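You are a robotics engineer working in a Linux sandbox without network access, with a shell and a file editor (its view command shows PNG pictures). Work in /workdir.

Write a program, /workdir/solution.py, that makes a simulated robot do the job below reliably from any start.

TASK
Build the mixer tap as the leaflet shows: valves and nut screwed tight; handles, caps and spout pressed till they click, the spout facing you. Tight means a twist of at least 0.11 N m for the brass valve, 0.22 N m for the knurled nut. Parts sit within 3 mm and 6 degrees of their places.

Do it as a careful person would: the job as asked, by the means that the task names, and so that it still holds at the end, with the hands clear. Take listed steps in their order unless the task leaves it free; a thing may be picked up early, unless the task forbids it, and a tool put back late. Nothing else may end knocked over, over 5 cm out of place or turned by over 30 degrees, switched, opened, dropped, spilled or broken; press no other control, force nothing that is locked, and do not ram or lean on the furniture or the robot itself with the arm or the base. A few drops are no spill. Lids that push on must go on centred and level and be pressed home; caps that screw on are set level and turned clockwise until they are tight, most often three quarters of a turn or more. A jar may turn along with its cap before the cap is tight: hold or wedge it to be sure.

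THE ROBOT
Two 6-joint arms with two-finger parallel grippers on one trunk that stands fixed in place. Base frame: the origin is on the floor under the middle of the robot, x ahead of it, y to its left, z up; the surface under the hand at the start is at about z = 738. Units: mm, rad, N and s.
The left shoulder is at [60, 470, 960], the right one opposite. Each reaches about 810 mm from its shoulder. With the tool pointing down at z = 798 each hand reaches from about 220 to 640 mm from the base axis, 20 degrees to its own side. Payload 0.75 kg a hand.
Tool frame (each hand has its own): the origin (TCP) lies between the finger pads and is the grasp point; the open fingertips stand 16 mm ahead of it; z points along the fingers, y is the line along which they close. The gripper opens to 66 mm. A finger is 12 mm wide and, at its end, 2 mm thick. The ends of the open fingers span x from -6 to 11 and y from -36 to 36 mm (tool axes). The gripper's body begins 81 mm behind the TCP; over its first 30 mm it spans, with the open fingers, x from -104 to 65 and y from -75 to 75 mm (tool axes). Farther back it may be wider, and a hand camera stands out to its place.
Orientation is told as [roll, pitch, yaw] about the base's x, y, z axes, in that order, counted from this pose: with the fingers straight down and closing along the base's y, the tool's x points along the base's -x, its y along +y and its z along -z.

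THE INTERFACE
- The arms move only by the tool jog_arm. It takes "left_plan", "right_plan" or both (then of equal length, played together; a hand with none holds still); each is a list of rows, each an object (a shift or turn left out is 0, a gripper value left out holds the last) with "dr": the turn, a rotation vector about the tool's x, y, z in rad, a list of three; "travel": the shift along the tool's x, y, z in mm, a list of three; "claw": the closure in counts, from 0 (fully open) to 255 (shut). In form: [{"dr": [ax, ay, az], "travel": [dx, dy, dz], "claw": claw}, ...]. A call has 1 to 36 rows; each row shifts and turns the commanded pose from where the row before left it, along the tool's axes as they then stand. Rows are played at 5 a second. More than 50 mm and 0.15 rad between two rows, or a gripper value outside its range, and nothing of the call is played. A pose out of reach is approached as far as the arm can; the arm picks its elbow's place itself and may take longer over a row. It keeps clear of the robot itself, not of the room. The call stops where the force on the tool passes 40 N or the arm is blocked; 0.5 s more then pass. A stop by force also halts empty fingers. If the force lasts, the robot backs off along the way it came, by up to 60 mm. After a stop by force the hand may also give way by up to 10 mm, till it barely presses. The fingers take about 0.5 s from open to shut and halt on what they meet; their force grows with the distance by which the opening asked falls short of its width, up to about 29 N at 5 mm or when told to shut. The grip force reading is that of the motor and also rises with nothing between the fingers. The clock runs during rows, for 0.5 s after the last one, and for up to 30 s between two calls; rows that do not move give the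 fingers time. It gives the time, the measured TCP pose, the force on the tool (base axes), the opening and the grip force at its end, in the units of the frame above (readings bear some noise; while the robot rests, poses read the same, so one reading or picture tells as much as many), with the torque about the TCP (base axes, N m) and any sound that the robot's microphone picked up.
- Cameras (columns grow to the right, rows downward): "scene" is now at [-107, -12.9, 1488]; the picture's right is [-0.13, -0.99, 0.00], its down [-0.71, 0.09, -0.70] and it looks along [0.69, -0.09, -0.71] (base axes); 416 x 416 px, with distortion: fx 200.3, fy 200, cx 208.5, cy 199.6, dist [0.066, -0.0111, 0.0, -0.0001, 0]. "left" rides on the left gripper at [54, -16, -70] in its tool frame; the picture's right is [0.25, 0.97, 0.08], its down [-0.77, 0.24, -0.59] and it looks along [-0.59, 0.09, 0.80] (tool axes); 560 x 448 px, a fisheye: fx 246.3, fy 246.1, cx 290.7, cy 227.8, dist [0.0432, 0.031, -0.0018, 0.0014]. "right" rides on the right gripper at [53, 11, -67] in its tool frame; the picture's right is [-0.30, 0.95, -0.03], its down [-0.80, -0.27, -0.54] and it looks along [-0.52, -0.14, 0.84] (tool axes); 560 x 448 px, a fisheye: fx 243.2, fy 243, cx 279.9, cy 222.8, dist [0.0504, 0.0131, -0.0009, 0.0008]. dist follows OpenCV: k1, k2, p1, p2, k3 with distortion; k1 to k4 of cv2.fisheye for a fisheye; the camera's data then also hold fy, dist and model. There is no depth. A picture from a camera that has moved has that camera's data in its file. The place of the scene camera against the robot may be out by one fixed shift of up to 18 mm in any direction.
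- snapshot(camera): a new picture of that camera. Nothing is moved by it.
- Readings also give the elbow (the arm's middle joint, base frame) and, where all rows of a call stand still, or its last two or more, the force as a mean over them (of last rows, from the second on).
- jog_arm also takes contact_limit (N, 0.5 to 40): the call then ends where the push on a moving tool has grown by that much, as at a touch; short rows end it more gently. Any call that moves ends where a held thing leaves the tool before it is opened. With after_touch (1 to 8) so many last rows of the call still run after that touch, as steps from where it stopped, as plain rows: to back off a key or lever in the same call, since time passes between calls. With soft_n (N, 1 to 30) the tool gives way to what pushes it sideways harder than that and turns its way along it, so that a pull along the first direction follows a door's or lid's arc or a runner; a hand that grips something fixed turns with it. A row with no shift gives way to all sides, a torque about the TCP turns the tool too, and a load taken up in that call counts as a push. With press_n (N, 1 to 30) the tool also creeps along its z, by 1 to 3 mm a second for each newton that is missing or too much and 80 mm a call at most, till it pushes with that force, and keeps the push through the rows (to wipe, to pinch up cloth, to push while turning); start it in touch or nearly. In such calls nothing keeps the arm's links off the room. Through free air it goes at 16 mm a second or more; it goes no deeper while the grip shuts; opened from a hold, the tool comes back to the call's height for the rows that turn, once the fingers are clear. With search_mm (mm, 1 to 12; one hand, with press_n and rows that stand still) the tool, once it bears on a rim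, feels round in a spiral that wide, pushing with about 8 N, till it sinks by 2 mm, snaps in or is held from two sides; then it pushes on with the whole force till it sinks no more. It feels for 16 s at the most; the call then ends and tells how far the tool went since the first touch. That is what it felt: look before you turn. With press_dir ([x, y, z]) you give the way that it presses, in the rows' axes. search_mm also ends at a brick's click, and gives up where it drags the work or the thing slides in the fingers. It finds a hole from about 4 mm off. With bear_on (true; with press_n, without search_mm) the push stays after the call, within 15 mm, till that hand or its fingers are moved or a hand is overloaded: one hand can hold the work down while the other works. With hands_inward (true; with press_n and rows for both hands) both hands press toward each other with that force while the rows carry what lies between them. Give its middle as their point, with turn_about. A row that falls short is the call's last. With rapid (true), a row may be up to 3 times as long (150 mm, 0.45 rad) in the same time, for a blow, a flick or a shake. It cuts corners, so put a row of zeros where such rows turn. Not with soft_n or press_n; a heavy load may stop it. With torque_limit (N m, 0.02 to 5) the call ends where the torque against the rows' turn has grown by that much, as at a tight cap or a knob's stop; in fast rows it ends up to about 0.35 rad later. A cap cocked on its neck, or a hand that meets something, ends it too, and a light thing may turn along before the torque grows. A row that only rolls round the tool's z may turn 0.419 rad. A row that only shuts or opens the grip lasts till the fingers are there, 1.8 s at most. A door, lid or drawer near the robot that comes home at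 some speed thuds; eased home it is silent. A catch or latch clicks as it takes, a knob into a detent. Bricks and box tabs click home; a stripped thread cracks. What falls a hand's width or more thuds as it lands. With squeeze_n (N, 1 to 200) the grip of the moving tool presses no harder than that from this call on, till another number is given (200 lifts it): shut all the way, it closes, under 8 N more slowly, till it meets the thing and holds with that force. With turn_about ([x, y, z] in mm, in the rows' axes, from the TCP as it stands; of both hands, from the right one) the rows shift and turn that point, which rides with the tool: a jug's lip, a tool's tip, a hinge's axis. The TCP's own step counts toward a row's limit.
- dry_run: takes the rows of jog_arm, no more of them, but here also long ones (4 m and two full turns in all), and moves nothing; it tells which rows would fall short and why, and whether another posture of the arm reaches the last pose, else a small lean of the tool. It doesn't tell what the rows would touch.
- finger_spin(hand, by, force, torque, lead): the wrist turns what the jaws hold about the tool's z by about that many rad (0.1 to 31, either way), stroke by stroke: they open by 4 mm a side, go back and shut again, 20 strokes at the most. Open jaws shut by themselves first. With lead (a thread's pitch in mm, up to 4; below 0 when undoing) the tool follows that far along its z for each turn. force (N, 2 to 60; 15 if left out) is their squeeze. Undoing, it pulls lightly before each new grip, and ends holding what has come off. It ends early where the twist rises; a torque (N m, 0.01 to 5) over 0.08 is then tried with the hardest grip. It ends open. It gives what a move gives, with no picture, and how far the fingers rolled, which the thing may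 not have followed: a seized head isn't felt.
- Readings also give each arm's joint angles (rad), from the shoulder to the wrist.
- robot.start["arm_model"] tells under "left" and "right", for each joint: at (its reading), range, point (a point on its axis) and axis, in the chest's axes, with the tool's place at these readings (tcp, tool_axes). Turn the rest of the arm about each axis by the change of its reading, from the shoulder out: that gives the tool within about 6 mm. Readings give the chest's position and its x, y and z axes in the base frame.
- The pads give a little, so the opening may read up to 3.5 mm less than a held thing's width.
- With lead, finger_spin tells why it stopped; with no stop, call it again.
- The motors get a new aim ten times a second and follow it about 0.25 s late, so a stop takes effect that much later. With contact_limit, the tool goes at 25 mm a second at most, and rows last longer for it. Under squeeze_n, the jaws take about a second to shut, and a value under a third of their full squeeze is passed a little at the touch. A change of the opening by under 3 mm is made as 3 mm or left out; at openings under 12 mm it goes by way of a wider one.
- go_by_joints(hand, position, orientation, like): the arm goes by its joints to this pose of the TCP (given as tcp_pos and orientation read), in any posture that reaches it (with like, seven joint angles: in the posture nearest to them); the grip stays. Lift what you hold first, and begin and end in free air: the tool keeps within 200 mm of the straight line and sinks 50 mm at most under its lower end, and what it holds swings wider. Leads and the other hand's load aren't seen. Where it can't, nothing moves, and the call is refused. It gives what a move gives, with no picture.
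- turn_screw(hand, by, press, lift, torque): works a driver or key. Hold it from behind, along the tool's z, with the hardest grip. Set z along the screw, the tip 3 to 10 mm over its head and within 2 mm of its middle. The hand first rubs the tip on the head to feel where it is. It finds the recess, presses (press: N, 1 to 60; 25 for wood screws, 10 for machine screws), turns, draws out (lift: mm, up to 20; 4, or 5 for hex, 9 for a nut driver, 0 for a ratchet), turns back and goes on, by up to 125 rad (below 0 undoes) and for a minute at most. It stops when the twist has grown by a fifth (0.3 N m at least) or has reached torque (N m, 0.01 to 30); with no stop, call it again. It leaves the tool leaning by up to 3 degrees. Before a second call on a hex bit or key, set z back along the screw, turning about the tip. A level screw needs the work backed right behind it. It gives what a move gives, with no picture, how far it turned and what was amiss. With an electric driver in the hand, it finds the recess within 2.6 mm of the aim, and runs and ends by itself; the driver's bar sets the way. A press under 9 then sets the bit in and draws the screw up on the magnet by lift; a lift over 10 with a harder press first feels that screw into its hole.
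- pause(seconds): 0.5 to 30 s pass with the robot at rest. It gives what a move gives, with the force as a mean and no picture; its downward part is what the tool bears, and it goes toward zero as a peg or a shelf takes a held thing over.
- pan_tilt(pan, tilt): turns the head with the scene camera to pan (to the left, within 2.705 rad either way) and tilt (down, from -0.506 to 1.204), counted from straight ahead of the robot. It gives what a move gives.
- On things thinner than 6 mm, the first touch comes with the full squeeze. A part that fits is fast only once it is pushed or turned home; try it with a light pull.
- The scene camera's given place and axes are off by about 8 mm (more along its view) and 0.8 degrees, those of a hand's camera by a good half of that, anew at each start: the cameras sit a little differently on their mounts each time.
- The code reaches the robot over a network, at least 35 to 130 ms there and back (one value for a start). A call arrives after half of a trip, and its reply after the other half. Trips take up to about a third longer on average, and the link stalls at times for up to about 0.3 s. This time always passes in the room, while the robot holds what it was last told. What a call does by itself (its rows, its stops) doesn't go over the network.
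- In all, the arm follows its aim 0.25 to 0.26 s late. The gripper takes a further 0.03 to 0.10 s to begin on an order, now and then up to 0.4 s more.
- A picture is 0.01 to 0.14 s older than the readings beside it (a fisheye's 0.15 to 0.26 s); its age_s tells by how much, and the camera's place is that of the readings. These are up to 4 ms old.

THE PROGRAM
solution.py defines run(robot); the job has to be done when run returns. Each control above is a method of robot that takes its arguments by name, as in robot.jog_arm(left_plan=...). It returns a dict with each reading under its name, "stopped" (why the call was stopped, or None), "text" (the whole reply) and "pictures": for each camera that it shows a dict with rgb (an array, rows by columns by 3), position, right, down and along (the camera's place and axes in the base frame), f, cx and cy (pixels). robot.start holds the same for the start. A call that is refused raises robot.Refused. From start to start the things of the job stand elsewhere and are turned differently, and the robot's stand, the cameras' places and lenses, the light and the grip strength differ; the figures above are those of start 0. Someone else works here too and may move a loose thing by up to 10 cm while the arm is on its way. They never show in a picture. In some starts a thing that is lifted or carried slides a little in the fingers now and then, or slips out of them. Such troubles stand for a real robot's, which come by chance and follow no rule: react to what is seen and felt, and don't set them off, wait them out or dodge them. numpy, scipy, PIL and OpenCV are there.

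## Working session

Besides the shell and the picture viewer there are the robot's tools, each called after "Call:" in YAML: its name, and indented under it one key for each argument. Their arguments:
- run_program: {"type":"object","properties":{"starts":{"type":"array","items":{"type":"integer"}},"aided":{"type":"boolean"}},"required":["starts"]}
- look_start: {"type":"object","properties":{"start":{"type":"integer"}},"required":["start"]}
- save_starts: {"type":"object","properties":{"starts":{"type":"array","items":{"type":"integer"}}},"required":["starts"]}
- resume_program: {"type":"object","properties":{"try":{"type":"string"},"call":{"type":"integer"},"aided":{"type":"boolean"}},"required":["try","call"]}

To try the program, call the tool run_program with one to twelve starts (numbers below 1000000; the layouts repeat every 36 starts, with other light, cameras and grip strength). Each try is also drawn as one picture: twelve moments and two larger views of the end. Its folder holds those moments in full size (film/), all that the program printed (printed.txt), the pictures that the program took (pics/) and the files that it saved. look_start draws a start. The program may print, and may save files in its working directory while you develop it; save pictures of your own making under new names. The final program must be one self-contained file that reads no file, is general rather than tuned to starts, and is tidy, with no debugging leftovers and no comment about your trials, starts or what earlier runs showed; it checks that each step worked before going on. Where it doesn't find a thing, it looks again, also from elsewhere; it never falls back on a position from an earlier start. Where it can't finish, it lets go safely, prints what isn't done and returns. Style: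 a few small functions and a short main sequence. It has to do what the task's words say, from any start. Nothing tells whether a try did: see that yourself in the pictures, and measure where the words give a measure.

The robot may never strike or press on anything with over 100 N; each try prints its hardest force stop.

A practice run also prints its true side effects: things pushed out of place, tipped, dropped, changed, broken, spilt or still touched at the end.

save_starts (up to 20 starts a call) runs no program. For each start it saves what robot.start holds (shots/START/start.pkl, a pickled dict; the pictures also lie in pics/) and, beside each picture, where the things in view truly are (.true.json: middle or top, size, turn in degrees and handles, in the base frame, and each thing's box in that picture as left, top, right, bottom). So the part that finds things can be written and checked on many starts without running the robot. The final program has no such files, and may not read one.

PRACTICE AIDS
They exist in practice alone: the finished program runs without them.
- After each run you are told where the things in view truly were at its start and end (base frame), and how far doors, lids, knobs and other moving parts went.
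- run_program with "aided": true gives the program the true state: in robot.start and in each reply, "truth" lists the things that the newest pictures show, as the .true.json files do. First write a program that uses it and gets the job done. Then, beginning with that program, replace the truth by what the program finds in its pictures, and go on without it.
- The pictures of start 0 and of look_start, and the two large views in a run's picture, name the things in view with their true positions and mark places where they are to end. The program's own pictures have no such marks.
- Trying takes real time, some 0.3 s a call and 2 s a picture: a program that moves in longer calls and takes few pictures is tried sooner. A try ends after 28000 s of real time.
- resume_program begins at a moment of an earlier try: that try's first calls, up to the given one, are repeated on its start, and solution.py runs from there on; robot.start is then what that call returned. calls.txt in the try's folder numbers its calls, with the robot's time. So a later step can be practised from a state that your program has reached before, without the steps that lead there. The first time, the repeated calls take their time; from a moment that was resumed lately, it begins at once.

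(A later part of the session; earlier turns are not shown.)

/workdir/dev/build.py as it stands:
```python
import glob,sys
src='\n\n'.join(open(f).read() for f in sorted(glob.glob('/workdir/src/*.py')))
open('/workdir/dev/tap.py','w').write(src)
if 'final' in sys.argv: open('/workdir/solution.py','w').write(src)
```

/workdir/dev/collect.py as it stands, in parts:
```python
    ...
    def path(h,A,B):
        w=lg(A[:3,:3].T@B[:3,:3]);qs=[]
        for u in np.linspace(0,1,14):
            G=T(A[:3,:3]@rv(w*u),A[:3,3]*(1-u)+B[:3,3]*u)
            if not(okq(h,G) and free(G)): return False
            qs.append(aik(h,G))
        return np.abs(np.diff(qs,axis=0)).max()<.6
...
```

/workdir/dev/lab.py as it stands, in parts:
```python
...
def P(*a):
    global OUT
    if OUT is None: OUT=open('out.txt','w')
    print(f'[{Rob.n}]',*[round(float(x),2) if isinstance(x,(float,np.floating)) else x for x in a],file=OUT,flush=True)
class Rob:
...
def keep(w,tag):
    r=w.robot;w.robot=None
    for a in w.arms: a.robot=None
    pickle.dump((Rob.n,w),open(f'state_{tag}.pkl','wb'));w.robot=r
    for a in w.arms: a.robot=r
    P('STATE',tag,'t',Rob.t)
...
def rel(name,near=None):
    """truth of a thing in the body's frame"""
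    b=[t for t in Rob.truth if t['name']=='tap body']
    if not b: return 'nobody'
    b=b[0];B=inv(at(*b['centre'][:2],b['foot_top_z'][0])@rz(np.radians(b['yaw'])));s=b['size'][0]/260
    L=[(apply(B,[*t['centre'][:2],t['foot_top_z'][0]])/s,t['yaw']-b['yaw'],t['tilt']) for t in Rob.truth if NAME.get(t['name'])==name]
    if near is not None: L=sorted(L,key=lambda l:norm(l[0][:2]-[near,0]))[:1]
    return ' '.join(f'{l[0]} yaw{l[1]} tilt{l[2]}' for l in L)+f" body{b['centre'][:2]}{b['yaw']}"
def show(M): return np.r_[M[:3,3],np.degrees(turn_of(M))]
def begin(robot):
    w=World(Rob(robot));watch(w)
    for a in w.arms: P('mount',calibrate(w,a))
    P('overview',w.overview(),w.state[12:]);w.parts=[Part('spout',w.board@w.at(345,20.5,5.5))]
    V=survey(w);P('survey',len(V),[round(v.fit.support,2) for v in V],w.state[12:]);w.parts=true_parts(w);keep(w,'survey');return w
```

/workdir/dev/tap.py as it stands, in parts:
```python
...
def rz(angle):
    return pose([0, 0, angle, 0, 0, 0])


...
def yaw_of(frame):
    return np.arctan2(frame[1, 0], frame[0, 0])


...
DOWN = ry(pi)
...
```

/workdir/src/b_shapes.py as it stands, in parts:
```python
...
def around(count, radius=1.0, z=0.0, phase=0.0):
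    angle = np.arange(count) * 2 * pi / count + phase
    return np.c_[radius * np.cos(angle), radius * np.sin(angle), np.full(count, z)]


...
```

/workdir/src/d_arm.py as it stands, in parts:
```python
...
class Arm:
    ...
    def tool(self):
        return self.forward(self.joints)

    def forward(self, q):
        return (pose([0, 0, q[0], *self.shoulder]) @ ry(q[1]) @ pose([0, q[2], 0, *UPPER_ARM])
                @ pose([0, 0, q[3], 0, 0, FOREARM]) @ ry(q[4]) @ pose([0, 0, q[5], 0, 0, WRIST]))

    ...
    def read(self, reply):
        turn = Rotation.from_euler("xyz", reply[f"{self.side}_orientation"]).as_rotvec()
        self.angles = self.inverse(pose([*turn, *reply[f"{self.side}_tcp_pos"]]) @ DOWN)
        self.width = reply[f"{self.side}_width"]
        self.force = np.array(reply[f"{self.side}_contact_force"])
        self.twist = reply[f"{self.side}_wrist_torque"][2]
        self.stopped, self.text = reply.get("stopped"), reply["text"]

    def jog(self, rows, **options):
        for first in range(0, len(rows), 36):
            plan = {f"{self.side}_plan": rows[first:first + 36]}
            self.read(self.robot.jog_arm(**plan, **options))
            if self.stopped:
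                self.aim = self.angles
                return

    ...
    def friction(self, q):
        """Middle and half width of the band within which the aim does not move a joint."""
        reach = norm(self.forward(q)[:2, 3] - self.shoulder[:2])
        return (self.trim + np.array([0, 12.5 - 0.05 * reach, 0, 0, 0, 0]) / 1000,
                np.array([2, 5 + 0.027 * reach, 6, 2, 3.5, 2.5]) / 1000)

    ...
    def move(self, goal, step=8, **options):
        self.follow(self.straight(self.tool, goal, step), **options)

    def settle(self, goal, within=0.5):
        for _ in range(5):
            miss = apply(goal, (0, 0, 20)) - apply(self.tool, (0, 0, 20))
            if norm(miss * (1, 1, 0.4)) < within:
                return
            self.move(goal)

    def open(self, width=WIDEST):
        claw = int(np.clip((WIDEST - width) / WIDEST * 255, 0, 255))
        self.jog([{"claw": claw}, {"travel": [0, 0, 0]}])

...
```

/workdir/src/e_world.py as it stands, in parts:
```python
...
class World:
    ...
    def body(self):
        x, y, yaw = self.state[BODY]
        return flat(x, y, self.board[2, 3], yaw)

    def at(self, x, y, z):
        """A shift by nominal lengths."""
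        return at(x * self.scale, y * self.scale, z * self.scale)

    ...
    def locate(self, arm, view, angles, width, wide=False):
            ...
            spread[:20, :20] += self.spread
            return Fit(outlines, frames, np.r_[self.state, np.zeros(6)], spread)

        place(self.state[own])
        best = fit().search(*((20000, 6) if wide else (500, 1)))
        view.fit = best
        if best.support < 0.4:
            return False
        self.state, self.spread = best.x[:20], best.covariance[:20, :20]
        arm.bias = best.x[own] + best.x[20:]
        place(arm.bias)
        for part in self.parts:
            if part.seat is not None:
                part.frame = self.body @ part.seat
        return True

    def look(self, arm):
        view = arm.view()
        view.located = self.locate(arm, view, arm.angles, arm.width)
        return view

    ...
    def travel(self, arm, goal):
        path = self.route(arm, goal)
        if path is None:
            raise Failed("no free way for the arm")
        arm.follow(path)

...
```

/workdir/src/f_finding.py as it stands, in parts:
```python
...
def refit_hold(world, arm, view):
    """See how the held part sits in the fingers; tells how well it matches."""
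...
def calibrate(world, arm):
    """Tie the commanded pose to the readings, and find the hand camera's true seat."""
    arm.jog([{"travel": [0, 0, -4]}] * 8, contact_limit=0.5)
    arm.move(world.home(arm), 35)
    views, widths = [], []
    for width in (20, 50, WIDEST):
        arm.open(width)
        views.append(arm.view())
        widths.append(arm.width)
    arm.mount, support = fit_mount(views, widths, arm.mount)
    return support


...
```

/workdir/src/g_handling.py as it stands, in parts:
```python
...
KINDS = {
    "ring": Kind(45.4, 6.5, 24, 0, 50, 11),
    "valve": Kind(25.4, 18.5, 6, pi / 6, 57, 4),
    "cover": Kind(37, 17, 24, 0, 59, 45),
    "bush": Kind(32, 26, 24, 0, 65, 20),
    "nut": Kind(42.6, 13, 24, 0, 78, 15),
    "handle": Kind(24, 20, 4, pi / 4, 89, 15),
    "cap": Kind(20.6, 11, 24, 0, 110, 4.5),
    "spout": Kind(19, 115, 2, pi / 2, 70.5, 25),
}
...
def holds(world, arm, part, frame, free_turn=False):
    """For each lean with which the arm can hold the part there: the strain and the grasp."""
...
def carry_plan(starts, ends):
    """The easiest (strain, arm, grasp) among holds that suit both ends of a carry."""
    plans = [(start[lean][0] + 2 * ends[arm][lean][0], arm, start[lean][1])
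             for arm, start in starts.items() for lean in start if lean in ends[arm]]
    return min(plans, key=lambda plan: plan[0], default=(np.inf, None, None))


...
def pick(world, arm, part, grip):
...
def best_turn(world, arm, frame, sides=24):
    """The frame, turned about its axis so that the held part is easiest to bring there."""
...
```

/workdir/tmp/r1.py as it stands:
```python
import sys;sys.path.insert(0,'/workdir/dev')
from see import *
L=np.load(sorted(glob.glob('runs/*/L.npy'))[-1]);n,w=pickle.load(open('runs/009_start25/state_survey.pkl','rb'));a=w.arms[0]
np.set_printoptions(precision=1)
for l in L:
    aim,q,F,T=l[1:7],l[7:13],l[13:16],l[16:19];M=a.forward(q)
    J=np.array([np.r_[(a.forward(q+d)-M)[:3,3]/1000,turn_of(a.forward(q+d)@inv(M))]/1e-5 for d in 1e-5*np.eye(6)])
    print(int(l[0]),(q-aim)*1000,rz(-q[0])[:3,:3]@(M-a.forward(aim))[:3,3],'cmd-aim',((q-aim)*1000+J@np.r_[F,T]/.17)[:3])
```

```bash
cd /workdir && cat $(ls -d runs/* | tail -1)/out.txt | cut -c1-300; python tmp/r1.py
```

```text
1 [-2.8  6.2 -3.7  0.6  6.1  0. ] [-0.6 -1.3 -2.1] cmd-aim [ -3.7  -1.8 -11.1]
1 [-2.7  7.1 -4.9  0.6  6.4  1.2] [-0.4 -1.2 -2.2] cmd-aim [ -2.5   0.1 -12.5]
1 [-2.4  8.4 -2.3 -1.   3.8  0.9] [-0.6 -1.4 -3.6] cmd-aim [ -2.2  -0.2 -10.5]
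1 [-2.3  8.4 -1.3 -1.   2.8  2. ] [-0.7 -1.4 -3.9] cmd-aim [-3.7  0.8 -9.6]
1 [-2.5  8.1 -1.9  0.3  5.2  1.4] [-1.  -1.2 -3.6] cmd-aim [-2.2  3.4 -3. ]
1 [-2.7  9.3 -5.7  0.3  7.8  1.2] [-0.6 -1.3 -3.1] cmd-aim [ -3.6   3.8 -13.1]
1 [-2.7 10.  -6.2  0.3  7.6  0.2] [-0.4 -1.3 -3.3] cmd-aim [ -1.7   4.6 -13.3]
1 [-2.2  9.6 -4.8 -1.   5.1  1.1] [-0.3 -1.3 -3.5] cmd-aim [ -2.6   3.1 -12.7]
1 [-2.6  8.9 -3.5  0.3  6.1  0.3] [-0.8 -1.3 -3.5] cmd-aim [ -3.6   1.8 -10.8]
1 [-2.5  8.5 -1.2  0.3  4.1  1.4] [-1.  -1.2 -4. ] cmd-aim [-1.6  4.  -3.8]
2 [-2.5  8.5 -1.2  0.3  4.1  1.4] [-1.  -1.2 -4. ] cmd-aim [-5.7  2.8 -3. ]
2 [-3.5  8.5 -1.2  0.3  4.1  1.4] [-1.  -1.7 -4. ] cmd-aim [-5.4  5.8 -2.1]
2 [-4.   9.2 -1.4  0.3  3.6  2. ] [-0.9 -2.  -4.3] cmd-aim [ -1.8   1.9 -10.5]
2 [-2.6  9.  -1.3 -1.   2.2  2.6] [-0.6 -1.5 -4.2] cmd-aim [-2.2  1.8 -7.9]
2 [-3.5  8.3  0.5  0.6 -0.2  0.4] [-0.6 -1.7 -4.4] cmd-aim [-5.3  1.8 -7.8]
2 [-4.5  8.3  0.5  0.6 -0.2  0.4] [-0.6 -2.2 -4.4] cmd-aim [-3.7  0.7 -7.8]
2 [-4.1  7.8  0.4  0.6  0.4 -0.3] [-0.7 -2.  -4.1] cmd-aim [-6.2  0.3 -6.4]
2 [-4.4  8.8 -0.1  0.6 -0.2  0.5] [-0.5 -2.1 -4.5] cmd-aim [-5.7  4.3 -5.9]
2 [-4.2  8.9 -0.1  0.6 -0.2 -0.3] [-0.5 -2.  -4.5] cmd-aim [-5.1  3.1 -7.2]
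2 [-3.8  8.4 -0.1  0.6  0.2  1.1] [-0.5 -1.8 -4.3] cmd-aim [-5.   3.1 -7.3]
2 [-4.1  8.6 -0.3  0.6  0.3  0.8] [-0.5 -2.  -4.3] cmd-aim [-6.1  1.1 -7.9]
2 [-4.1  8.9 -0.1  0.6 -0.2  1.8] [-0.5 -2.  -4.5] cmd-aim [-5.7  3.5 -6.2]
2 [-3.2  9.2  1.7  0.6 -2.3  1.7] [-0.6 -1.5 -5.2] cmd-aim [-5.8  4.2 -3.7]
2 [-3.1  9.   2.   0.6 -2.4  2.8] [-0.6 -1.4 -5.2] cmd-aim [-4.3  4.4 -4.8]
3 [-3.1  9.   2.   0.6 -2.4  2.8] [-0.6 -1.4 -5.2] cmd-aim [-5.6  0.5 -6.8]
3 [-3.1  9.   2.   0.6 -0.4  2.8] [-1.  -1.5 -5.2] cmd-aim [-4.  -0.6 -7.6]
3 [-3.1  9.   2.   0.6  1.6  2.8] [-1.4 -1.5 -5.2] cmd-aim [-3.7  5.5  1.3]
3 [-3.1  9.   2.   0.6  3.6  2.8] [-1.8 -1.5 -5.2] cmd-aim [-3.7  5.4  1.5]
3 [-2.8  8.6  3.2  0.6  4.8  1.1] [-2.4 -1.3 -5.3] cmd-aim [-4.4 10.1  9.6]
3 [-2.  11.7  2.5  0.4  7.2  2.9] [-2.9 -1.  -6.7] cmd-aim [-1.4 13.7 11.6]
3 [-2.4 12.7  1.3  1.   2.3 -0.7] [-1.6 -1.1 -6.9] cmd-aim [-0.4 12.9  2.1]
3 [-2.4 12.7  1.3  1.   4.3 -0.7] [-2.  -1.1 -6.9] cmd-aim [-3.  10.4  2.3]
3 [-2.4 12.7  1.3  1.   6.3 -0.7] [-2.4 -1.1 -6.9] cmd-aim [-2.9 12.7  5.3]
3 [-2.2 12.5  3.   0.3 -0.4 -0.3] [-1.5 -1.1 -7.3] cmd-aim [-4.6  7.  -5.9]
3 [-2.2 12.5  3.   0.3  1.6 -0.3] [-1.9 -1.1 -7.3] cmd-aim [-2.4 10.4  1.1]
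3 [-2.2 12.5  3.   0.3  3.6 -0.3] [-2.3 -1.1 -7.3] cmd-aim [-4.6 15.2  9.9]
3 [-2.2 12.5  3.   0.3  5.6 -0.3] [-2.7 -1.1 -7.4] cmd-aim [-2.5 12.3  7.4]
3 [-2.3 12.1  4.1 -0.3 -1.7  0.9] [-1.6 -1.2 -7.5] cmd-aim [-3.   7.3 -0.7]cat: runs/017_start25/out.txt: No such file or directory
```

```bash
cd /workdir && python - <<'EOF'
import re
p='src/d_arm.py';s=open(p).read()
s=s.replace('''        self.stopped, self.text = reply.get("stopped"), reply["text"]
''','''        self.posture = list(reply[f"{self.side}_joint angles"])
        self.stopped, self.text = reply.get("stopped"), reply["text"]

    def anchor(self):
        """Command the present pose outright, so that the aim is known again. Needs free air."""
        self.aim = self.angles + self.friction(self.angles)[0]
        aim = self.forward(self.aim) @ DOWN
        angles = Rotation.from_matrix(aim[:3, :3]).as_euler("xyz")
        self.read(self.robot.go_by_joints(hand=self.side, position=list(aim[:3, 3]),
                                          orientation=list(angles), like=self.posture))
''')
s=s.replace('''        return (self.trim + np.array([0, 12.5 - 0.05 * reach, 0, 0, 0, 0]) / 1000,
                np.array([2, 5 + 0.027 * reach, 6, 2, 3.5, 2.5]) / 1000)''','''        return (self.trim + np.array([0, 2 - 0.056 * reach, -4, 0, 0, 0]) / 1000,
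                np.array([3, 8 + 0.019 * reach, 7, 2, 3.5, 2.5]) / 1000)''')
open(p,'w').write(s)
p='src/f_finding.py';s=open(p).read()
s=s.replace('''    arm.jog([{"travel": [0, 0, -4]}] * 8, contact_limit=0.5)
''','''    arm.anchor()
''')
open(p,'w').write(s)
p='src/e_world.py';s=open(p).read()
s=s.replace('''        self.state, self.spread = best.x[:20], best.covariance[:20, :20]
''','''        before = self.board
        self.state, self.spread = best.x[:20], best.covariance[:20, :20]
''').replace('''            if part.seat is not None:
                part.frame = self.body @ part.seat
''','''            if part.seat is not None:
                part.frame = self.body @ part.seat
            elif (inv(before) @ part.frame)[2, 3] > -6:
                part.frame = self.board @ inv(before) @ part.frame
''')
open(p,'w').write(s)
p='src/g_handling.py';s=open(p).read()
s=s.replace('24, 0, 59, 45','24, 0, 59.5, 21').replace('24, 0, 65, 20','24, 0, 64.5, 20').replace('24, 0, 78, 15','24, 0, 77.6, 15').replace('110, 4.5','108.8, 5').replace('70.5, 25','70.5, 30')
open(p,'w').write(s)
EOF
python dev/build.py
cat > solution.py <<'EOF'
import sys;sys.path.insert(0,'/workdir/dev')
from lab import *
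def trials(w,kind,x,entry,depth):
    K=KINDS[kind];seat=w.at(x,0,K.level);plans=[]
    for p in w.parts:
        if p.kind==kind and p.seat is None:
            plans.append((*carry_plan({a:holds(w,a,p,p.frame) for a in w.arms},{a:holds(w,a,p,w.body@seat@at(0,0,3),kind not in('spout','handle')) for a in w.arms}),p))
    c,arm,grip,part=min(plans,key=lambda p:p[0]);P('==',kind,x,c,arm and arm.side)
    if arm is None: return
    P('lean',np.degrees(np.arccos(-grip[2,2])));pick(w,arm,part,grip);P('width',arm.width,K.width*w.scale,'hold',show(grip@arm.hold))
    seat=seat@best_turn(w,arm,w.body@seat@at(0,0,3),{'spout':1,'handle':4}.get(kind,24))
    goal=lambda h,dx=0,dy=0:w.body@at(dx,dy,h)@seat@inv(arm.hold)
    err=lambda:show(inv(w.body@at(*seat[:3,3]))@arm.tool@arm.hold@rz(-yaw_of(seat)))
    w.travel(arm,goal(entry+30));P('arrive',err());keep(w,kind)
    for k in range(8):
        off=(k%2)*1.8*around(1,phase=k*.8)[0,:2]
        arm.move(goal(entry+6,*off));v=w.look(arm);s=refit_hold(w,arm,v);n=Rob.n;arm.settle(goal(entry+2,*off));P('TRIAL',k,'hold',s,show(grip@arm.hold),Rob.n-n,'err',err(),rel(kind,x));t=Rob.t
        if k%2:
            arm.jog([{'travel':[0,0,0]}]*3,press_n=6,search_mm=4,press_dir=list(-arm.tool[2,:3]));P('search',Rob.t-t,err(),arm.force,rel(kind,x))
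            arm.jog([{'travel':list(arm.tool[2,:3]*4)}]*9);arm.anchor()
        else:
            arm.move(goal(entry-depth),1.5,free=False);P('peck',err(),arm.force,rel(kind,x));arm.move(at(0,0,15)@arm.tool,4,free=False)
        if arm.width<10: P('lost');arm.held=None;return
    for k in range(4):
        arm.move(goal(entry+6));v=w.look(arm);refit_hold(w,arm,v);arm.settle(goal(entry+2));z=err()[2]
        arm.jog([{'travel':[0,0,0]}]*3,press_n=6 if kind=='valve' else 25,search_mm=4,press_dir=list(-arm.tool[2,:3]));P('final',err(),arm.force,rel(kind,x));break
    part.seat=seat;arm.held=None;arm.open(arm.width+12);arm.jog([{'travel':[0,0,-8]}]*5);arm.anchor();w.look(arm);P(rel(kind,x));keep(w,kind+'done')
def run(robot):
    w=begin(robot)
    trials(w,'bush',0,20,5);trials(w,'valve',-80,4,4);trials(w,'spout',0,22,5)
EOF
```

```text
(no output)
```

Call:
run_program:
  starts: [25,7]
  aided: true

```text
start 25: the program ran to its end; ended at 618 s after 328 calls; force stops 0; side effects: the hand isn't clear of tap pipe; picture: runs/018_start25/film.png
truly, at the start (base frame, mm): tap body middle [393.0, -7.0, 786.0], turned -83.0 degrees; trim ring middle [349.0, 163.0, 756.0], turned 130.0 degrees; valve cover middle [535.0, 326.0, 757.0], turned -127.0 degrees; trim ring middle [320.0, -210.0, 756.0], turned -93.0 degrees; valve cover middle [476.0, -188.0, 757.0], turned 169.0 degrees; nylon bush middle [476.0, 394.0, 746.0], turned 31.0 degrees; brass valve middle [300.0, 162.0, 754.0], turned 160.0 degrees; cross handle middle [482.0, 226.0, 756.0], turned 163.0 degrees; red cap middle [348.0, 245.0, 758.0], turned -93.0 degrees; brass valve middle [555.0, -196.0, 755.0], turned -78.0 degrees; cross handle middle [540.0, -289.0, 756.0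], turned -142.0 degrees; blue cap middle [316.0, -289.0, 758.0], turned -93.0 degrees; knurled nut middle [508.0, 32.0, 756.0], turned -36.0 degrees; curved spout middle [375.0, -367.0, 837.0], turned -93.0 degrees; tap parts board middle [426.0, -27.0, 753.0], turned -93.0 degrees; tap leaflet middle [758.0, -88.0, 864.0], turned -107.0 degrees
truly, at the end (base frame, mm): tap body middle [391.0, -4.0, 786.0], turned -82.0 degrees; trim ring middle [356.0, 157.0, 754.0], turned 127.0 degrees; valve cover middle [535.0, 327.0, 757.0], turned -127.0 degrees; trim ring middle [320.0, -209.0, 756.0], turned -93.0 degrees; valve cover middle [476.0, -187.0, 757.0], turned 169.0 degrees; nylon bush middle [371.0, 20.0, 809.0], turned 38.0 degrees; brass valve middle [379.0, 75.0, 828.0], turned -58.0 degrees; cross handle middle [482.0, 227.0, 756.0], turned 163.0 degrees; red cap middle [347.0, 246.0, 758.0], turned -93.0 degrees; brass valve middle [555.0, -195.0, 755.0], turned -78.0 degrees; cross handle middle [540.0, -288.0, 756.0], turned -142.0 degrees; blue cap middle [315.0, -288.0, 758.0], turned -93.0 degrees; knurled nut middle [508.0, 33.0, 756.0], turned -36.0 degrees; curved spout middle [344.0, -9.0, 905.0], turned -84.0 degrees; tap parts board middle [425.0, -27.0, 753.0], turned -93.0 degrees; tap leaflet middle [758.0, -88.0, 864.0], turned -107.0 degrees

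start 7: the program ran to its end; ended at 453 s after 226 calls; force stops 0; side effects: tap pipe on the floor; picture: runs/018_start7/film.png
truly, at the start (base frame, mm): tap body middle [463.0, -40.0, 792.0], turned -92.0 degrees; trim ring middle [372.0, 146.0, 763.0], turned -92.0 degrees; valve cover middle [562.0, 56.0, 765.0], turned 143.0 degrees; trim ring middle [357.0, -211.0, 763.0], turned -92.0 degrees; valve cover middle [346.0, -27.0, 765.0], turned 174.0 degrees; nylon bush middle [382.0, 268.0, 765.0], turned 124.0 degrees; brass valve middle [575.0, 111.0, 762.0], turned 102.0 degrees; cross handle middle [546.0, 289.0, 763.0], turned -100.0 degrees; red cap middle [375.0, 221.0, 766.0], turned -92.0 degrees; brass valve middle [538.0, -374.0, 762.0], turned -92.0 degrees; cross handle middle [348.0, -147.0, 763.0], turned 57.0 degrees; blue cap middle [354.0, -286.0, 766.0], turned -92.0 degrees; knurled nut middle [419.0, 375.0, 752.0], turned -107.0 degrees; curved spout middle [411.0, -359.0, 840.0], turned -92.0 degrees; tap parts board middle [454.0, -36.0, 760.0], turned -92.0 degrees
truly, at the end (base frame, mm): tap body middle [464.0, -39.0, 792.0], turned -92.0 degrees; trim ring middle [372.0, 146.0, 763.0], turned -92.0 degrees; valve cover middle [562.0, 56.0, 765.0], turned 143.0 degrees; trim ring middle [357.0, -211.0, 763.0], turned -92.0 degrees; valve cover middle [346.0, -27.0, 765.0], turned 174.0 degrees; nylon bush middle [617.0, -137.0, 754.0], turned 119.0 degrees; brass valve middle [575.0, 111.0, 762.0], turned 102.0 degrees; cross handle middle [546.0, 290.0, 763.0], turned -100.0 degrees; brass valve middle [538.0, -374.0, 762.0], turned -92.0 degrees; cross handle middle [348.0, -147.0, 763.0],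 turned 57.0 degrees; blue cap middle [354.0, -286.0, 766.0], turned -92.0 degrees; knurled nut middle [419.0, 375.0, 752.0], turned -107.0 degrees; curved spout middle [22.0, -390.0, 43.0], turned 11.0 degrees; tap parts board middle [454.0, -36.0, 760.0], turned -92.0 degrees; tap leaflet middle [757.0, 16.0, 873.0], turned -97.0 degrees
```

```bash
cd /workdir && sed 's/ body\[.*//' runs/018_start25/out.txt | tail -n +6 | cut -c1-260
```

```text
[43] == bush 0 0.85 left
[43] lean 0.0
[58] width 29.7 31.87 hold [-0.9  0.9 -0.4  0.1  0.1 -0. ]
[59] arrive [ 1.  -2.5 67.1  0.7 -1.2 -0. ]
[59] STATE bush t 90.8
[66] TRIAL 0 hold 0.63 [-1.1  1.2  0.6 -0.   0.2 -0. ] 5 err [ 2.5  0.7 22.2  0.4 -0.4  0. ] [ 2.1  0.8 86.7] yaw75.0 tilt0
[67] peck [ 0.1 -0.5 15.9  0.   0.1 -0. ] [ 3.1 -6.   5.1] [ 0.   0.  80.6] yaw75.0 tilt1
[73] TRIAL 1 hold 0.63 [-1.   1.1  0.6 -0.3  0.1 -0. ] 3 err [ 0.9  1.2 22.4  0.1  0.  -0.1] [ 1.2  1.9 86.7] yaw75.0 tilt1
[74]    >> jog_arm the left tool went since the first touch: [-10.1, -1.0, -0.8]
[74] search 11.2 [ 4.5 -7.2 18.5  1.8 -2.8 -0.6] [ 7.2 -8.3  8.4] [ 4.1 -7.6 84.7] yaw75.0 tilt1
[79] TRIAL 2 hold 0.61 [-1.7  1.8  1.5  0.7  1.1 -0. ] 1 err [ 0.1 -0.1 21.  -0.1  0.   0. ] [ 0.   0.  85.7] yaw75.0 tilt1
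[80] peck [ 0.4  0.1 16.2  0.  -0.1 -0.1] [-1.5  1.5  1.1] [ 0.1  1.  80.6] yaw75.0 tilt1
[86] TRIAL 3 hold 0.61 [-1.8  1.9  1.7  1.   1.3 -0.1] 3 err [-1.2  1.5 22.5  0.  -0.   0.1] [-0.8  2.1 87.7] yaw75.0 tilt1
[87]    >> jog_arm the left tool went since the first touch: [-0.9, -2.3, -7.1] / stopped in row 3 (left hand): it sank and bears again, or is held from two sides; the commanded pose is now the measured one
[87] search 9.6 [ 4.5  2.1 12.5  0.1 -0.4  0.2] [ 5.9 -7.3  7.2] [ 2.1  0.8 73.6] yaw77.0 tilt14
[92] TRIAL 4 hold 0.59 [-3.6  3.7  2.9  4.5  4.9 -0. ] 1 err [ 0.2  0.  22.  -0.1 -0.   0. ] [ 0.1  1.  86.7] yaw76.0 tilt2
[93] peck [ 1.2  0.5 18.7  0.1 -0.3  0. ] [ 2.7 -3.6  9. ] [ 1.2  1.9 83.6] yaw76.0 tilt2
[101] TRIAL 5 hold 0.56 [-3.7  4.   2.9  5.3  5.4 -0.1] 5 err [-1.  -1.6 21.7  0.1 -0.1 -0. ] [-1.1 -0.9 86.7] yaw76.0 tilt1
[102]    >> jog_arm the left tool went since the first touch: [0.2, -0.1, -7.4]
[102] search 17.9 [ 0.2 -0.8  9.8 -0.5  0.7  0. ] [-13.4  18.5  10.7] [ 1.  -0.1 75.6] yaw76.0 tilt1
[111] TRIAL 6 hold 0.49 [-2.7  3.   2.3  3.3  3.  -0.2] 5 err [ 1.3  0.7 24.1  0.2 -0.5 -0. ] [ 2.2  1.8 88.7] yaw76.0 tilt5
[112] peck [ 0.4  0.4 17.5  0.5 -0.2 -0. ] [-5.5  7.2  1.9] [ 1.1  0.9 82.6] yaw76.0 tilt4
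[120] TRIAL 7 hold 0.63 [-1.2  1.5  2.4  0.1 -0.  -0.2] 5 err [ 2.2 -2.2 20.8 -0.1 -0.2  0.1] [ 0.8 -2.1 85.7] yaw76.0 tilt1
[121]    >> jog_arm the left tool went since the first touch: [-1.7, 3.3, -6.2] / stopped in row 3 (left hand): it sank and bears again, or is held from two sides; the commanded pose is now the measured one
[121] search 8.6 [-0.5 -1.1 12.1  1.6 -2.7 -0. ] [-6.5  6.4 -5.3] [-1.1 -0.9 74.6] yaw76.0 tilt7
[131]    >> jog_arm the left tool went since the first touch: [-2.3, 1.2, -0.4]
[131] final [-12.   -8.2  18.9   0.3  -0.1   0.6] [-5.5  9.8  2.9] [-12.1  -7.7  84.7] yaw77.0 tilt0
[135] [-26.3 -16.1  42.3] yaw121.0 tilt88
[135] STATE bushdone t 241.9
[135] == valve -80 15.47 left
[135] lean 60.0
[154] width 24.0 25.29 hold [-0.   0.3 -1.6  0.1  0.1 -0.1]
[156] arrive [-2.9 -1.1 30.2 -0.2  0.5 -0.2]
[156] STATE valve t 280.7
[162] TRIAL 0 hold 0.58 [-0.   1.2 -2.2  1.1  0.6  0.1] 4 err [-0.4 -0.   5.8 -0.1 -0.1 -0.1] [-80.4  -1.3  64.5] yaw30.0 tilt1
[163] peck [ 1.3  1.7  3.1  0.4 -0.3  0.1] [-9.9  7.7  5.5] [-78.1   0.5  61.5] yaw30.0 tilt1
[171] TRIAL 1 hold 0.57 [ 0.2 -0.5 -2.1 -0.1  0.5  0.1] 5 err [ 1.   0.7  5.  -0.1  0.2 -0.1] [-79.    1.6  63.5] yaw30.0 tilt0
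[172]    >> jog_arm the left tool went since the first touch: [-3.5, 1.9, -4.6] / stopped in row 3 (left hand): it sank and bears again, or is held from two sides; the commanded pose is now the measured one
[172] search 11.8 [ 0.2 -0.9 -0.3  0.6 -0.5  1.6] [-2.8 -1.8 -3.7] [-80.2  -0.3  57.4] yaw31.0 tilt0
[178] TRIAL 2 hold 0.59 [ 0.4 -0.5 -2.1  0.2  0.4  0.1] 2 err [-0.3 -0.1  6.3 -0.   0.   0. ] [-81.2  -0.2  64.5] yaw29.0 tilt0
[179] peck [ 0.2  0.9  3.3  0.1 -0.  -0.1] [-8.   3.7  5.1] [-81.1   0.8  61.5] yaw29.0 tilt0
[185] TRIAL 3 hold 0.57 [ 0.5 -0.9 -2.2  0.1  0.3  0. ] 3 err [-1.5  1.3  5.4 -0.   0.2 -0. ] [-82.    1.9  63.5] yaw29.0 tilt0
[186]    >> jog_arm the left tool went since the first touch: [-6.7, 1.8, -5.3] / stopped in row 3 (left hand): it sank and bears again, or is held from two sides; the commanded pose is now the measured one
[186] search 13.7 [ 0.8 -1.  -0.9  0.3 -1.5  0.6] [ 0.2 -1.2 -1.7] [-80.4   0.1  57.4] yaw28.0 tilt0
[195] TRIAL 4 hold 0.59 [ 0.4 -1.5 -1.8 -0.3  0.6  0.1] 5 err [ 0.5  0.1  6.2  0.1 -0.  -0.2] [-80.2   1.1  64.5] yaw27.0 tilt1
[196] peck [ 0.5 -1.3  2.2 -0.3 -0.3  0.1] [ 3.4 -3.8  3.6] [-80.4   0.1  60.5] yaw27.0 tilt0
[204] TRIAL 5 hold 0.61 [ 0.3 -1.  -1.9 -0.4  0.5  0.2] 5 err [-1.  -1.9  5.7  0.1 -0.1 -0. ] [-81.5  -0.8  64.5] yaw27.0 tilt1
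[205]    >> jog_arm the left tool went since the first touch: [-0.4, -0.2, -3.1] / stopped in row 3 (left hand): it sank and bears again, or is held from two sides; the commanded pose is now the measured one
[205] search 10.3 [ 0.8 -1.3 -1.  -0.6 -0.2 -1. ] [ 1.4 -0.6 -0.3] [-79.4  -0.   57.4] yaw25.0 tilt0
[211] TRIAL 6 hold 0.58 [ 0.4 -1.2 -1.8 -0.1  0.2  0. ] 2 err [ 0.   0.2  6.  -0.1  0.1 -0.2] [-80.1   2.1  64.5] yaw26.0 tilt0
[212] peck [ 1.1  0.3  3.3 -0.1 -0.2 -0. ] [-1.6  0.1  3.7] [-79.1   2.   61.5] yaw26.0 tilt0
[217] TRIAL 7 hold 0.61 [ 0.5 -1.5 -1.9 -0.6  0.2  0. ] 2 err [ 1.4 -0.9  5.7  0.1 -0.1 -0.1] [-80.2   1.1  64.5] yaw26.0 tilt1
[218]    >> jog_arm the left tool went since the first touch: [-1.3, 0.3, -4.1] / stopped in row 3 (left hand): it sank and bears again, or is held from two sides; the commanded pose is now the measured one
[218] search 11.7 [ 1.6 -1.6 -0.8 -0.1 -0.4 -0.9] [ 0.1  0.8 -0.6] [-80.4   0.1  57.4] yaw25.0 tilt0
[228]    >> jog_arm the left tool went since the first touch: [-0.6, 0.9, -0.9]
[228] final [ 0.6 -1.5 -1.9 -0.6 -1.   1.6] [ 5.7 -6.3  7.2] [-80.4   0.1  57.4] yaw24.0 tilt0
[232] [-80.4   0.1  57.4] yaw24.0 tilt0
[232] STATE valvedone t 428.4
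[232] == spout 0 1.61 right
[232] lean 15.0
[245] width 17.7 18.93 hold [ 0.5 -0.1  0.1  0.  -0.2 -0.6]
[246] arrive [ 2.2  2.7 61.2  0.1  0.8 -0.5]
[246] STATE spout t 455.1
[253] TRIAL 0 hold 0.46 [ 1.3 -0.3  0.6 -0.2 -0.6 -0.9] 5 err [-0.8  1.3 25.6  0.4  0.2 -0.1] [ -6.3 -44.9  92.7] yaw-8.0 tilt1
[254] peck [-1.  -1.4 18.5 -0.2  0.1 -0.1] [0.3 1.2 1.6] [ -7.7 -47.8  86.7] yaw-8.0 tilt1
[262] TRIAL 1 hold 0.46 [ 0.7 -0.3  1.4 -0.1 -0.2 -1.2] 5 err [ 2.7  1.1 20.5 -0.1 -0.3 -0. ] [ -4.3 -45.2  87.7] yaw-7.0 tilt0
[263]    >> jog_arm the right tool went since the first touch: [-0.1, 2.1, -2.2]
[263] search 18.8 [-4.1  6.6  1.   2.4  1.8 -0.1] [-0.1 -2.2  9.2] [ -4.3 -45.2  69.5] yaw-4.0 tilt1
[272] TRIAL 2 hold 0.47 [ 2.7 -2.4  2.8 -2.  -1.2 -0.3] 5 err [-0.8  1.7 25.5  0.3  0.2  0.2] [ -6.5 -45.9  89.7] yaw-6.0 tilt2
[273] peck [ 0.  -0.5 18.8 -0.   0.1 -0.1] [0.5 1.7 1.9] [ -5.6 -47.   83.6] yaw-7.0 tilt1
[281] TRIAL 3 hold 0.51 [ 2.7 -2.1  2.9 -1.8 -1.1 -0.6] 5 err [-2.8  2.5 25.   0.3  0.2 -0.1] [ -8.3 -44.6  89.7] yaw-6.0 tilt2
[282]    >> jog_arm the right tool went since the first touch: [-1.6, -5.6, -16.0] / stopped in row 3 (right hand): it sank and bears again, or is held from two sides; the commanded pose is now the measured one
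[282] search 16.0 [1.6 1.2 1.4 0.1 0.4 0.3] [1.6 3.2 4.2] [ -5.6 -47.   69.5] yaw-8.0 tilt2
[291] TRIAL 4 hold 0.46 [ 2.7  1.9  2.6  0.7 -1.2 -2.9] 5 err [-0.7 -0.  23.5  0.2  0.   0.3] [ -5.9 -49.   91.7] yaw-6.0 tilt3
[292] peck [ 0.1  0.6 19.9  0.1  0.1 -0. ] [2.2 2.5 1.3] [ -4.7 -48.2  87.7] yaw-6.0 tilt3
[300] TRIAL 5 hold 0.47 [ 5.3  8.4  2.5  4.  -2.3 -3.8] 5 err [-2.4 -1.7 28.   0.1  0.1 -0.1] [ -7.2 -50.9  95.7] yaw-5.0 tilt6
[301]    >> jog_arm the right tool went since the first touch: [-11.2, 7.9, -0.8]
[301] search 15.4 [-13.7  -9.3  14.    1.    0.9   0.1] [-0.3 -0.6 12.5] [-16.4 -58.8  83.6] yaw-4.0 tilt2
[310] TRIAL 6 hold 0.45 [ 5.1 10.4  2.7  4.5 -2.2 -5.2] 5 err [-0.5  0.  24.1  0.   0.2 -0.3] [ -3.7 -48.3  93.7] yaw-4.0 tilt3
[311] peck [ 1.9 -1.3 13.5 -0.3 -0.2  0.3] [5.  5.5 9.2] [ -0.9 -49.7  83.6] yaw-3.0 tilt4
[316] TRIAL 7 hold 0.47 [ 5.4  9.5  2.9  4.1 -2.3 -5.6] 2 err [ 1.2 -0.8 23.6  0.1  0.1  0. ] [ -1.9 -49.6  93.7] yaw-3.0 tilt3
[317]    >> jog_arm the right tool went since the first touch: [5.4, -7.8, -27.5] / stopped in row 3 (right hand): it sank and bears again, or is held from two sides; the commanded pose is now the measured one
[317] search 11.6 [  3.7   6.6 -13.6   1.2   2.5   0.5] [2.4 4.8 8.1] [  5.9 -44.6  56.4] yaw-2.0 tilt4
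[324]    >> jog_arm the right tool went since the first touch: [-0.1, 2.4, -21.8] / heard: snap / stopped in row 3 (right hand): it sank and bears again, or is held from two sides; the commanded pose is now the measured one
[324] final [-0.3 -0.7 -9.6 -0.5 -0.9  0.3] [5.8 8.7 9.2] [ -3.7 -48.3  64.5] yaw-2.0 tilt0
[328] [ -1.6 -47.6  68.5] yaw-2.0 tilt0
[328] STATE spoutdone t 617.7
```

```bash
cd /workdir && sed 's/ body\[.*//; s/; the commanded.*//' runs/018_start7/out.txt | tail -n +6 | cut -c1-200
```

```text
[43] == bush 0 5.42 left
[43] lean 30.0
[54] width 28.3 30.13 hold [-0.1  0.6 -0.3 -0.  -0.1 -0.2]
[55] arrive [ 0.1 -1.6 51.3 -0.   0.4  0. ]
[55] STATE bush t 86.5
[62] TRIAL 0 hold 0.57 [-0.1  0.7 -0.1  0.2  0.2 -0. ] 5 err [-0.3  0.8 22.2  0.  -0.1  0.1] [-1.1  1.  89.5] yaw120.0 tilt1
[63] peck [-0.1 -1.1 16.1  0.1 -0.   0.2] [1.  0.3 3.8] [-1.1 -0.  83.1] yaw120.0 tilt1
[71] TRIAL 1 hold 0.55 [-0.1  0.7 -0.1  0.3  0.3  0.1] 5 err [ 0.3  1.5 21.4 -0.1  0.1  0.2] [ 1.   3.2 88.4] yaw120.0 tilt1
[72]    >> jog_arm the left tool went since the first touch: [-10.4, -2.6, -0.2]
[72] search 13.2 [11.8 -3.7 17.2  2.3 -2.5 -0.2] [ 7.9 -9.6  8.6] [11.9 -3.9 85.2] yaw120.0 tilt0
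[81] TRIAL 2 hold 0.57 [-0.2  1.7  0.1  2.5  0.7 -0.1] 5 err [-0.6 -0.3 21.2 -0.1  0.3 -0.2] [-1.1 -0.  88.4] yaw120.0 tilt1
[82] peck [-1.4  0.  16.8 -0.   0.2  0.2] [ 1.3 -2.5  2.3] [-2.1 -0.1 84.2] yaw121.0 tilt1
[90] TRIAL 3 hold 0.56 [-0.3  1.8  0.3  2.3  0.6 -0.1] 5 err [-0.2  1.3 22.  -0.  -0.1 -0.1] [-1.1  2.1 88.4] yaw120.0 tilt1
[91]    >> jog_arm the left tool went since the first touch: [-8.9, -2.8, -0.2]
[91] search 14.0 [ 8.8 -2.9 17.8  2.3 -3.1 -0.1] [ 5.7 -8.6  9. ] [ 7.6 -2.9 85.2] yaw120.0 tilt0
[97] TRIAL 4 hold 0.58 [-0.5  2.6  0.4  4.5  1.1 -0.2] 2 err [ 0.1 -0.2 21.  -0.   0.1 -0. ] [-0.   0.  88.4] yaw120.0 tilt1
[98] peck [ 0.5  0.  16.6  0.1 -0.3 -0. ] [ 1.7 -2.2  2.1] [-0.   0.  84.2] yaw120.0 tilt1
[106] TRIAL 5 hold 0.58 [-0.4  2.7  0.5  4.4  1.  -0.3] 5 err [-1.4 -1.6 21.7  0.1 -0.2 -0.1] [-2.1 -1.1 88.4] yaw120.0 tilt1
[107]    >> jog_arm the left tool went since the first touch: [11.4, 7.7, -0.3]
[107] search 16.6 [-0.2 16.2 17.2  2.4 -3.3 -0.1] [-5.7  5.4  6.4] [-1.7 17.  84.2] yaw120.0 tilt1
[113] TRIAL 6 hold 0.57 [-0.9  4.3  0.9  8.3  2.  -0.3] 2 err [ 0.   0.  22.9 -0.1  0.1 -0. ] [-1.1 -0.  89.5] yaw120.0 tilt1
[114] peck [-1.  -0.1 18.2  0.  -0.4  0.3] [ 1.1 -0.4  2.9] [-1.1 -0.  84.2] yaw121.0 tilt1
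[121] TRIAL 7 hold 0.56 [-0.9  4.2  0.9  8.3  2.  -0.3] 4 err [ 1.7 -0.8 22.1  0.2  0.   0.2] [ 1.1 -1.  89.5] yaw121.0 tilt1
[122]    >> jog_arm the left tool went since the first touch: [12.3, 7.6, -0.3]
[122] search 16.4 [ 0.8 15.6 17.3  1.7 -2.7 -0.1] [-5.2  5.3  7.5] [-0.6 16.  84.2] yaw120.0 tilt1
[128]    >> jog_arm the left tool went since the first touch: [9.1, 1.5, -0.4]
[128] final [ 6.6 13.8 17.3  2.5 -2.9 -0.2] [-2.5  5.5  8.8] [ 5.9 14.1 84.2] yaw121.0 tilt1
[132] [ 97.6 167.6 -21.3] yaw211.0 tilt80
[132] STATE bushdone t 253.4
[132] == valve -80 inf None
[132] == spout 0 2.14 right
[132] lean 15.0
[145] width 16.7 17.86 hold [-0.1  0.3  0.6  0.1  0.1 -0. ]
[146] arrive [-0.4  0.9 51.4  0.2  0.2  0.4]
[146] STATE spout t 279.3
[153] TRIAL 0 hold 0.49 [ 0.   6.  -0.7  3.9  0.2  0. ] 5 err [ 0.7 -0.5 12.6 -0.4 -0.4  0.4] [ -0.5 -46.9  83.1] yaw0.0 tilt4
[154] peck [ 2.1 -2.1 13.2 -0.5 -0.6 -0.2] [-1.5 -2.1 -4.1] [ -0.5 -48.   84.2] yaw0.0 tilt4
[158] TRIAL 1 hold 0.49 [ 0.6  5.6 -0.9  3.8 -0.1  0.3] 1 err [ 1.3  1.6 24.7  0.1 -0.  -0.2] [ -0.6 -44.8  95.9] yaw-1.0 tilt4
[159]    >> jog_arm the right tool went since the first touch: [-1.9, 5.6, -12.5] / stopped in row 3 (right hand): it sank and bears again, or is held from two sides
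[159] search 10.2 [ -5.    5.2 -13.3   2.8   0.4   0.4] [6.2 7.1 7.3] [ -3.8 -44.9  56.5] yaw2.0 tilt2
[166] TRIAL 2 hold 0.53 [ 2.9  5.7 -1.   3.3 -1.2  2.2] 3 err [ 0.2 -0.5 23.9 -0.1 -0.2 -0.2] [ -1.5 -48.   95.9] yaw0.0 tilt3
[167] peck [ 0.9  1.6 15.8  0.2  0.2  0.2] [10.4 11.9  1.2] [ -0.5 -45.9  87.4] yaw0.0 tilt3
[175] TRIAL 3 hold 0.52 [ 3.4  5.9 -0.6  3.7 -1.6  2.9] 5 err [-1.6 -0.3 27.8 -0.2  0.1  0.1] [ -3.7 -47.  100.2] yaw0.0 tilt4
[176]    >> jog_arm the right tool went since the first touch: [-8.7, -0.5, -2.5]
[176] search 17.8 [-2.2 -7.5  9.8  0.6  0.8  0.8] [ -8.1 -10.1  -1.4] [  1.9 -55.4  83.1] yaw6.0 tilt7
[185] TRIAL 4 hold 0.43 [ 0.8  2.7 -0.9  2.5 -0.2  1.2] 5 err [-1.1  0.4 31.6  0.2  0.3 -0.3] [  3.7 -45.7 105.5] yaw7.0 tilt6
[186] peck [ 1.5 -2.3 12.3 -0.4 -0.3  0.1] [ 2.8  4.3 -2.1] [  4.9 -47.8  85.2] yaw7.0 tilt6
[194] TRIAL 5 hold 0.42 [ 0.4  2.3 -1.   2.1  0.1  0.5] 5 err [-1.4 -1.4 25.7  0.1  0.   0. ] [  3.8 -47.8 100.2] yaw8.0 tilt5
[195]    >> jog_arm the right tool went since the first touch: [-1.9, -2.8, -3.4]
[195] search 17.8 [ 0.9 -0.4  6.7  1.1  0.2  0.1] [ 6.2  3.4 15.7] [  6.  -48.8  83.1] yaw7.0 tilt12
[204] TRIAL 6 hold 0.38 [ 2.3 -8.1 -0.7 -3.2 -1.   2.3] 5 err [ 0.9 -0.2 26.4  0.2  0.2  0.1] [  4.8 -45.7 103.4] yaw6.0 tilt8
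[205] peck [ 0.1 -0.3 17.9  0.1  0.1  0.2] [1.  0.1 1.4] [  3.7 -45.7  94.8] yaw6.0 tilt8
[211] TRIAL 7 hold 0.42 [  1.5 -13.    1.2  -5.4  -0.6   1.5] 3 err [ 0.7 -1.6 23.7 -0.2  0.1 -0.1] [  5.9 -45.6  99.1] yaw6.0 tilt6
[212]    >> jog_arm the right tool went since the first touch: [3.7, -6.7, -24.7] / stopped in row 3 (right hand): it sank and bears again, or is held from two sides
[212] search 13.4 [  0.2   7.2 -16.4   2.2   3.4   1.4] [-2.2 -3.5 -1.4] [ 12.  -39.   56.5] yaw6.0 tilt6
[222]    >> jog_arm the right tool went since the first touch: [0.5, 4.6, 0.2]
[222] final [-12.8   3.6   8.5   1.7   3.2   1.3] [ 2.1  9.4 15. ] [ -0.7 -41.6  83.1] yaw9.0 tilt6
[225]    >> go_by_joints heard: thud
[226] [ 380.5 -452.7 -776.8] yaw169.0 tilt105
[226] STATE spoutdone t 452.8
```

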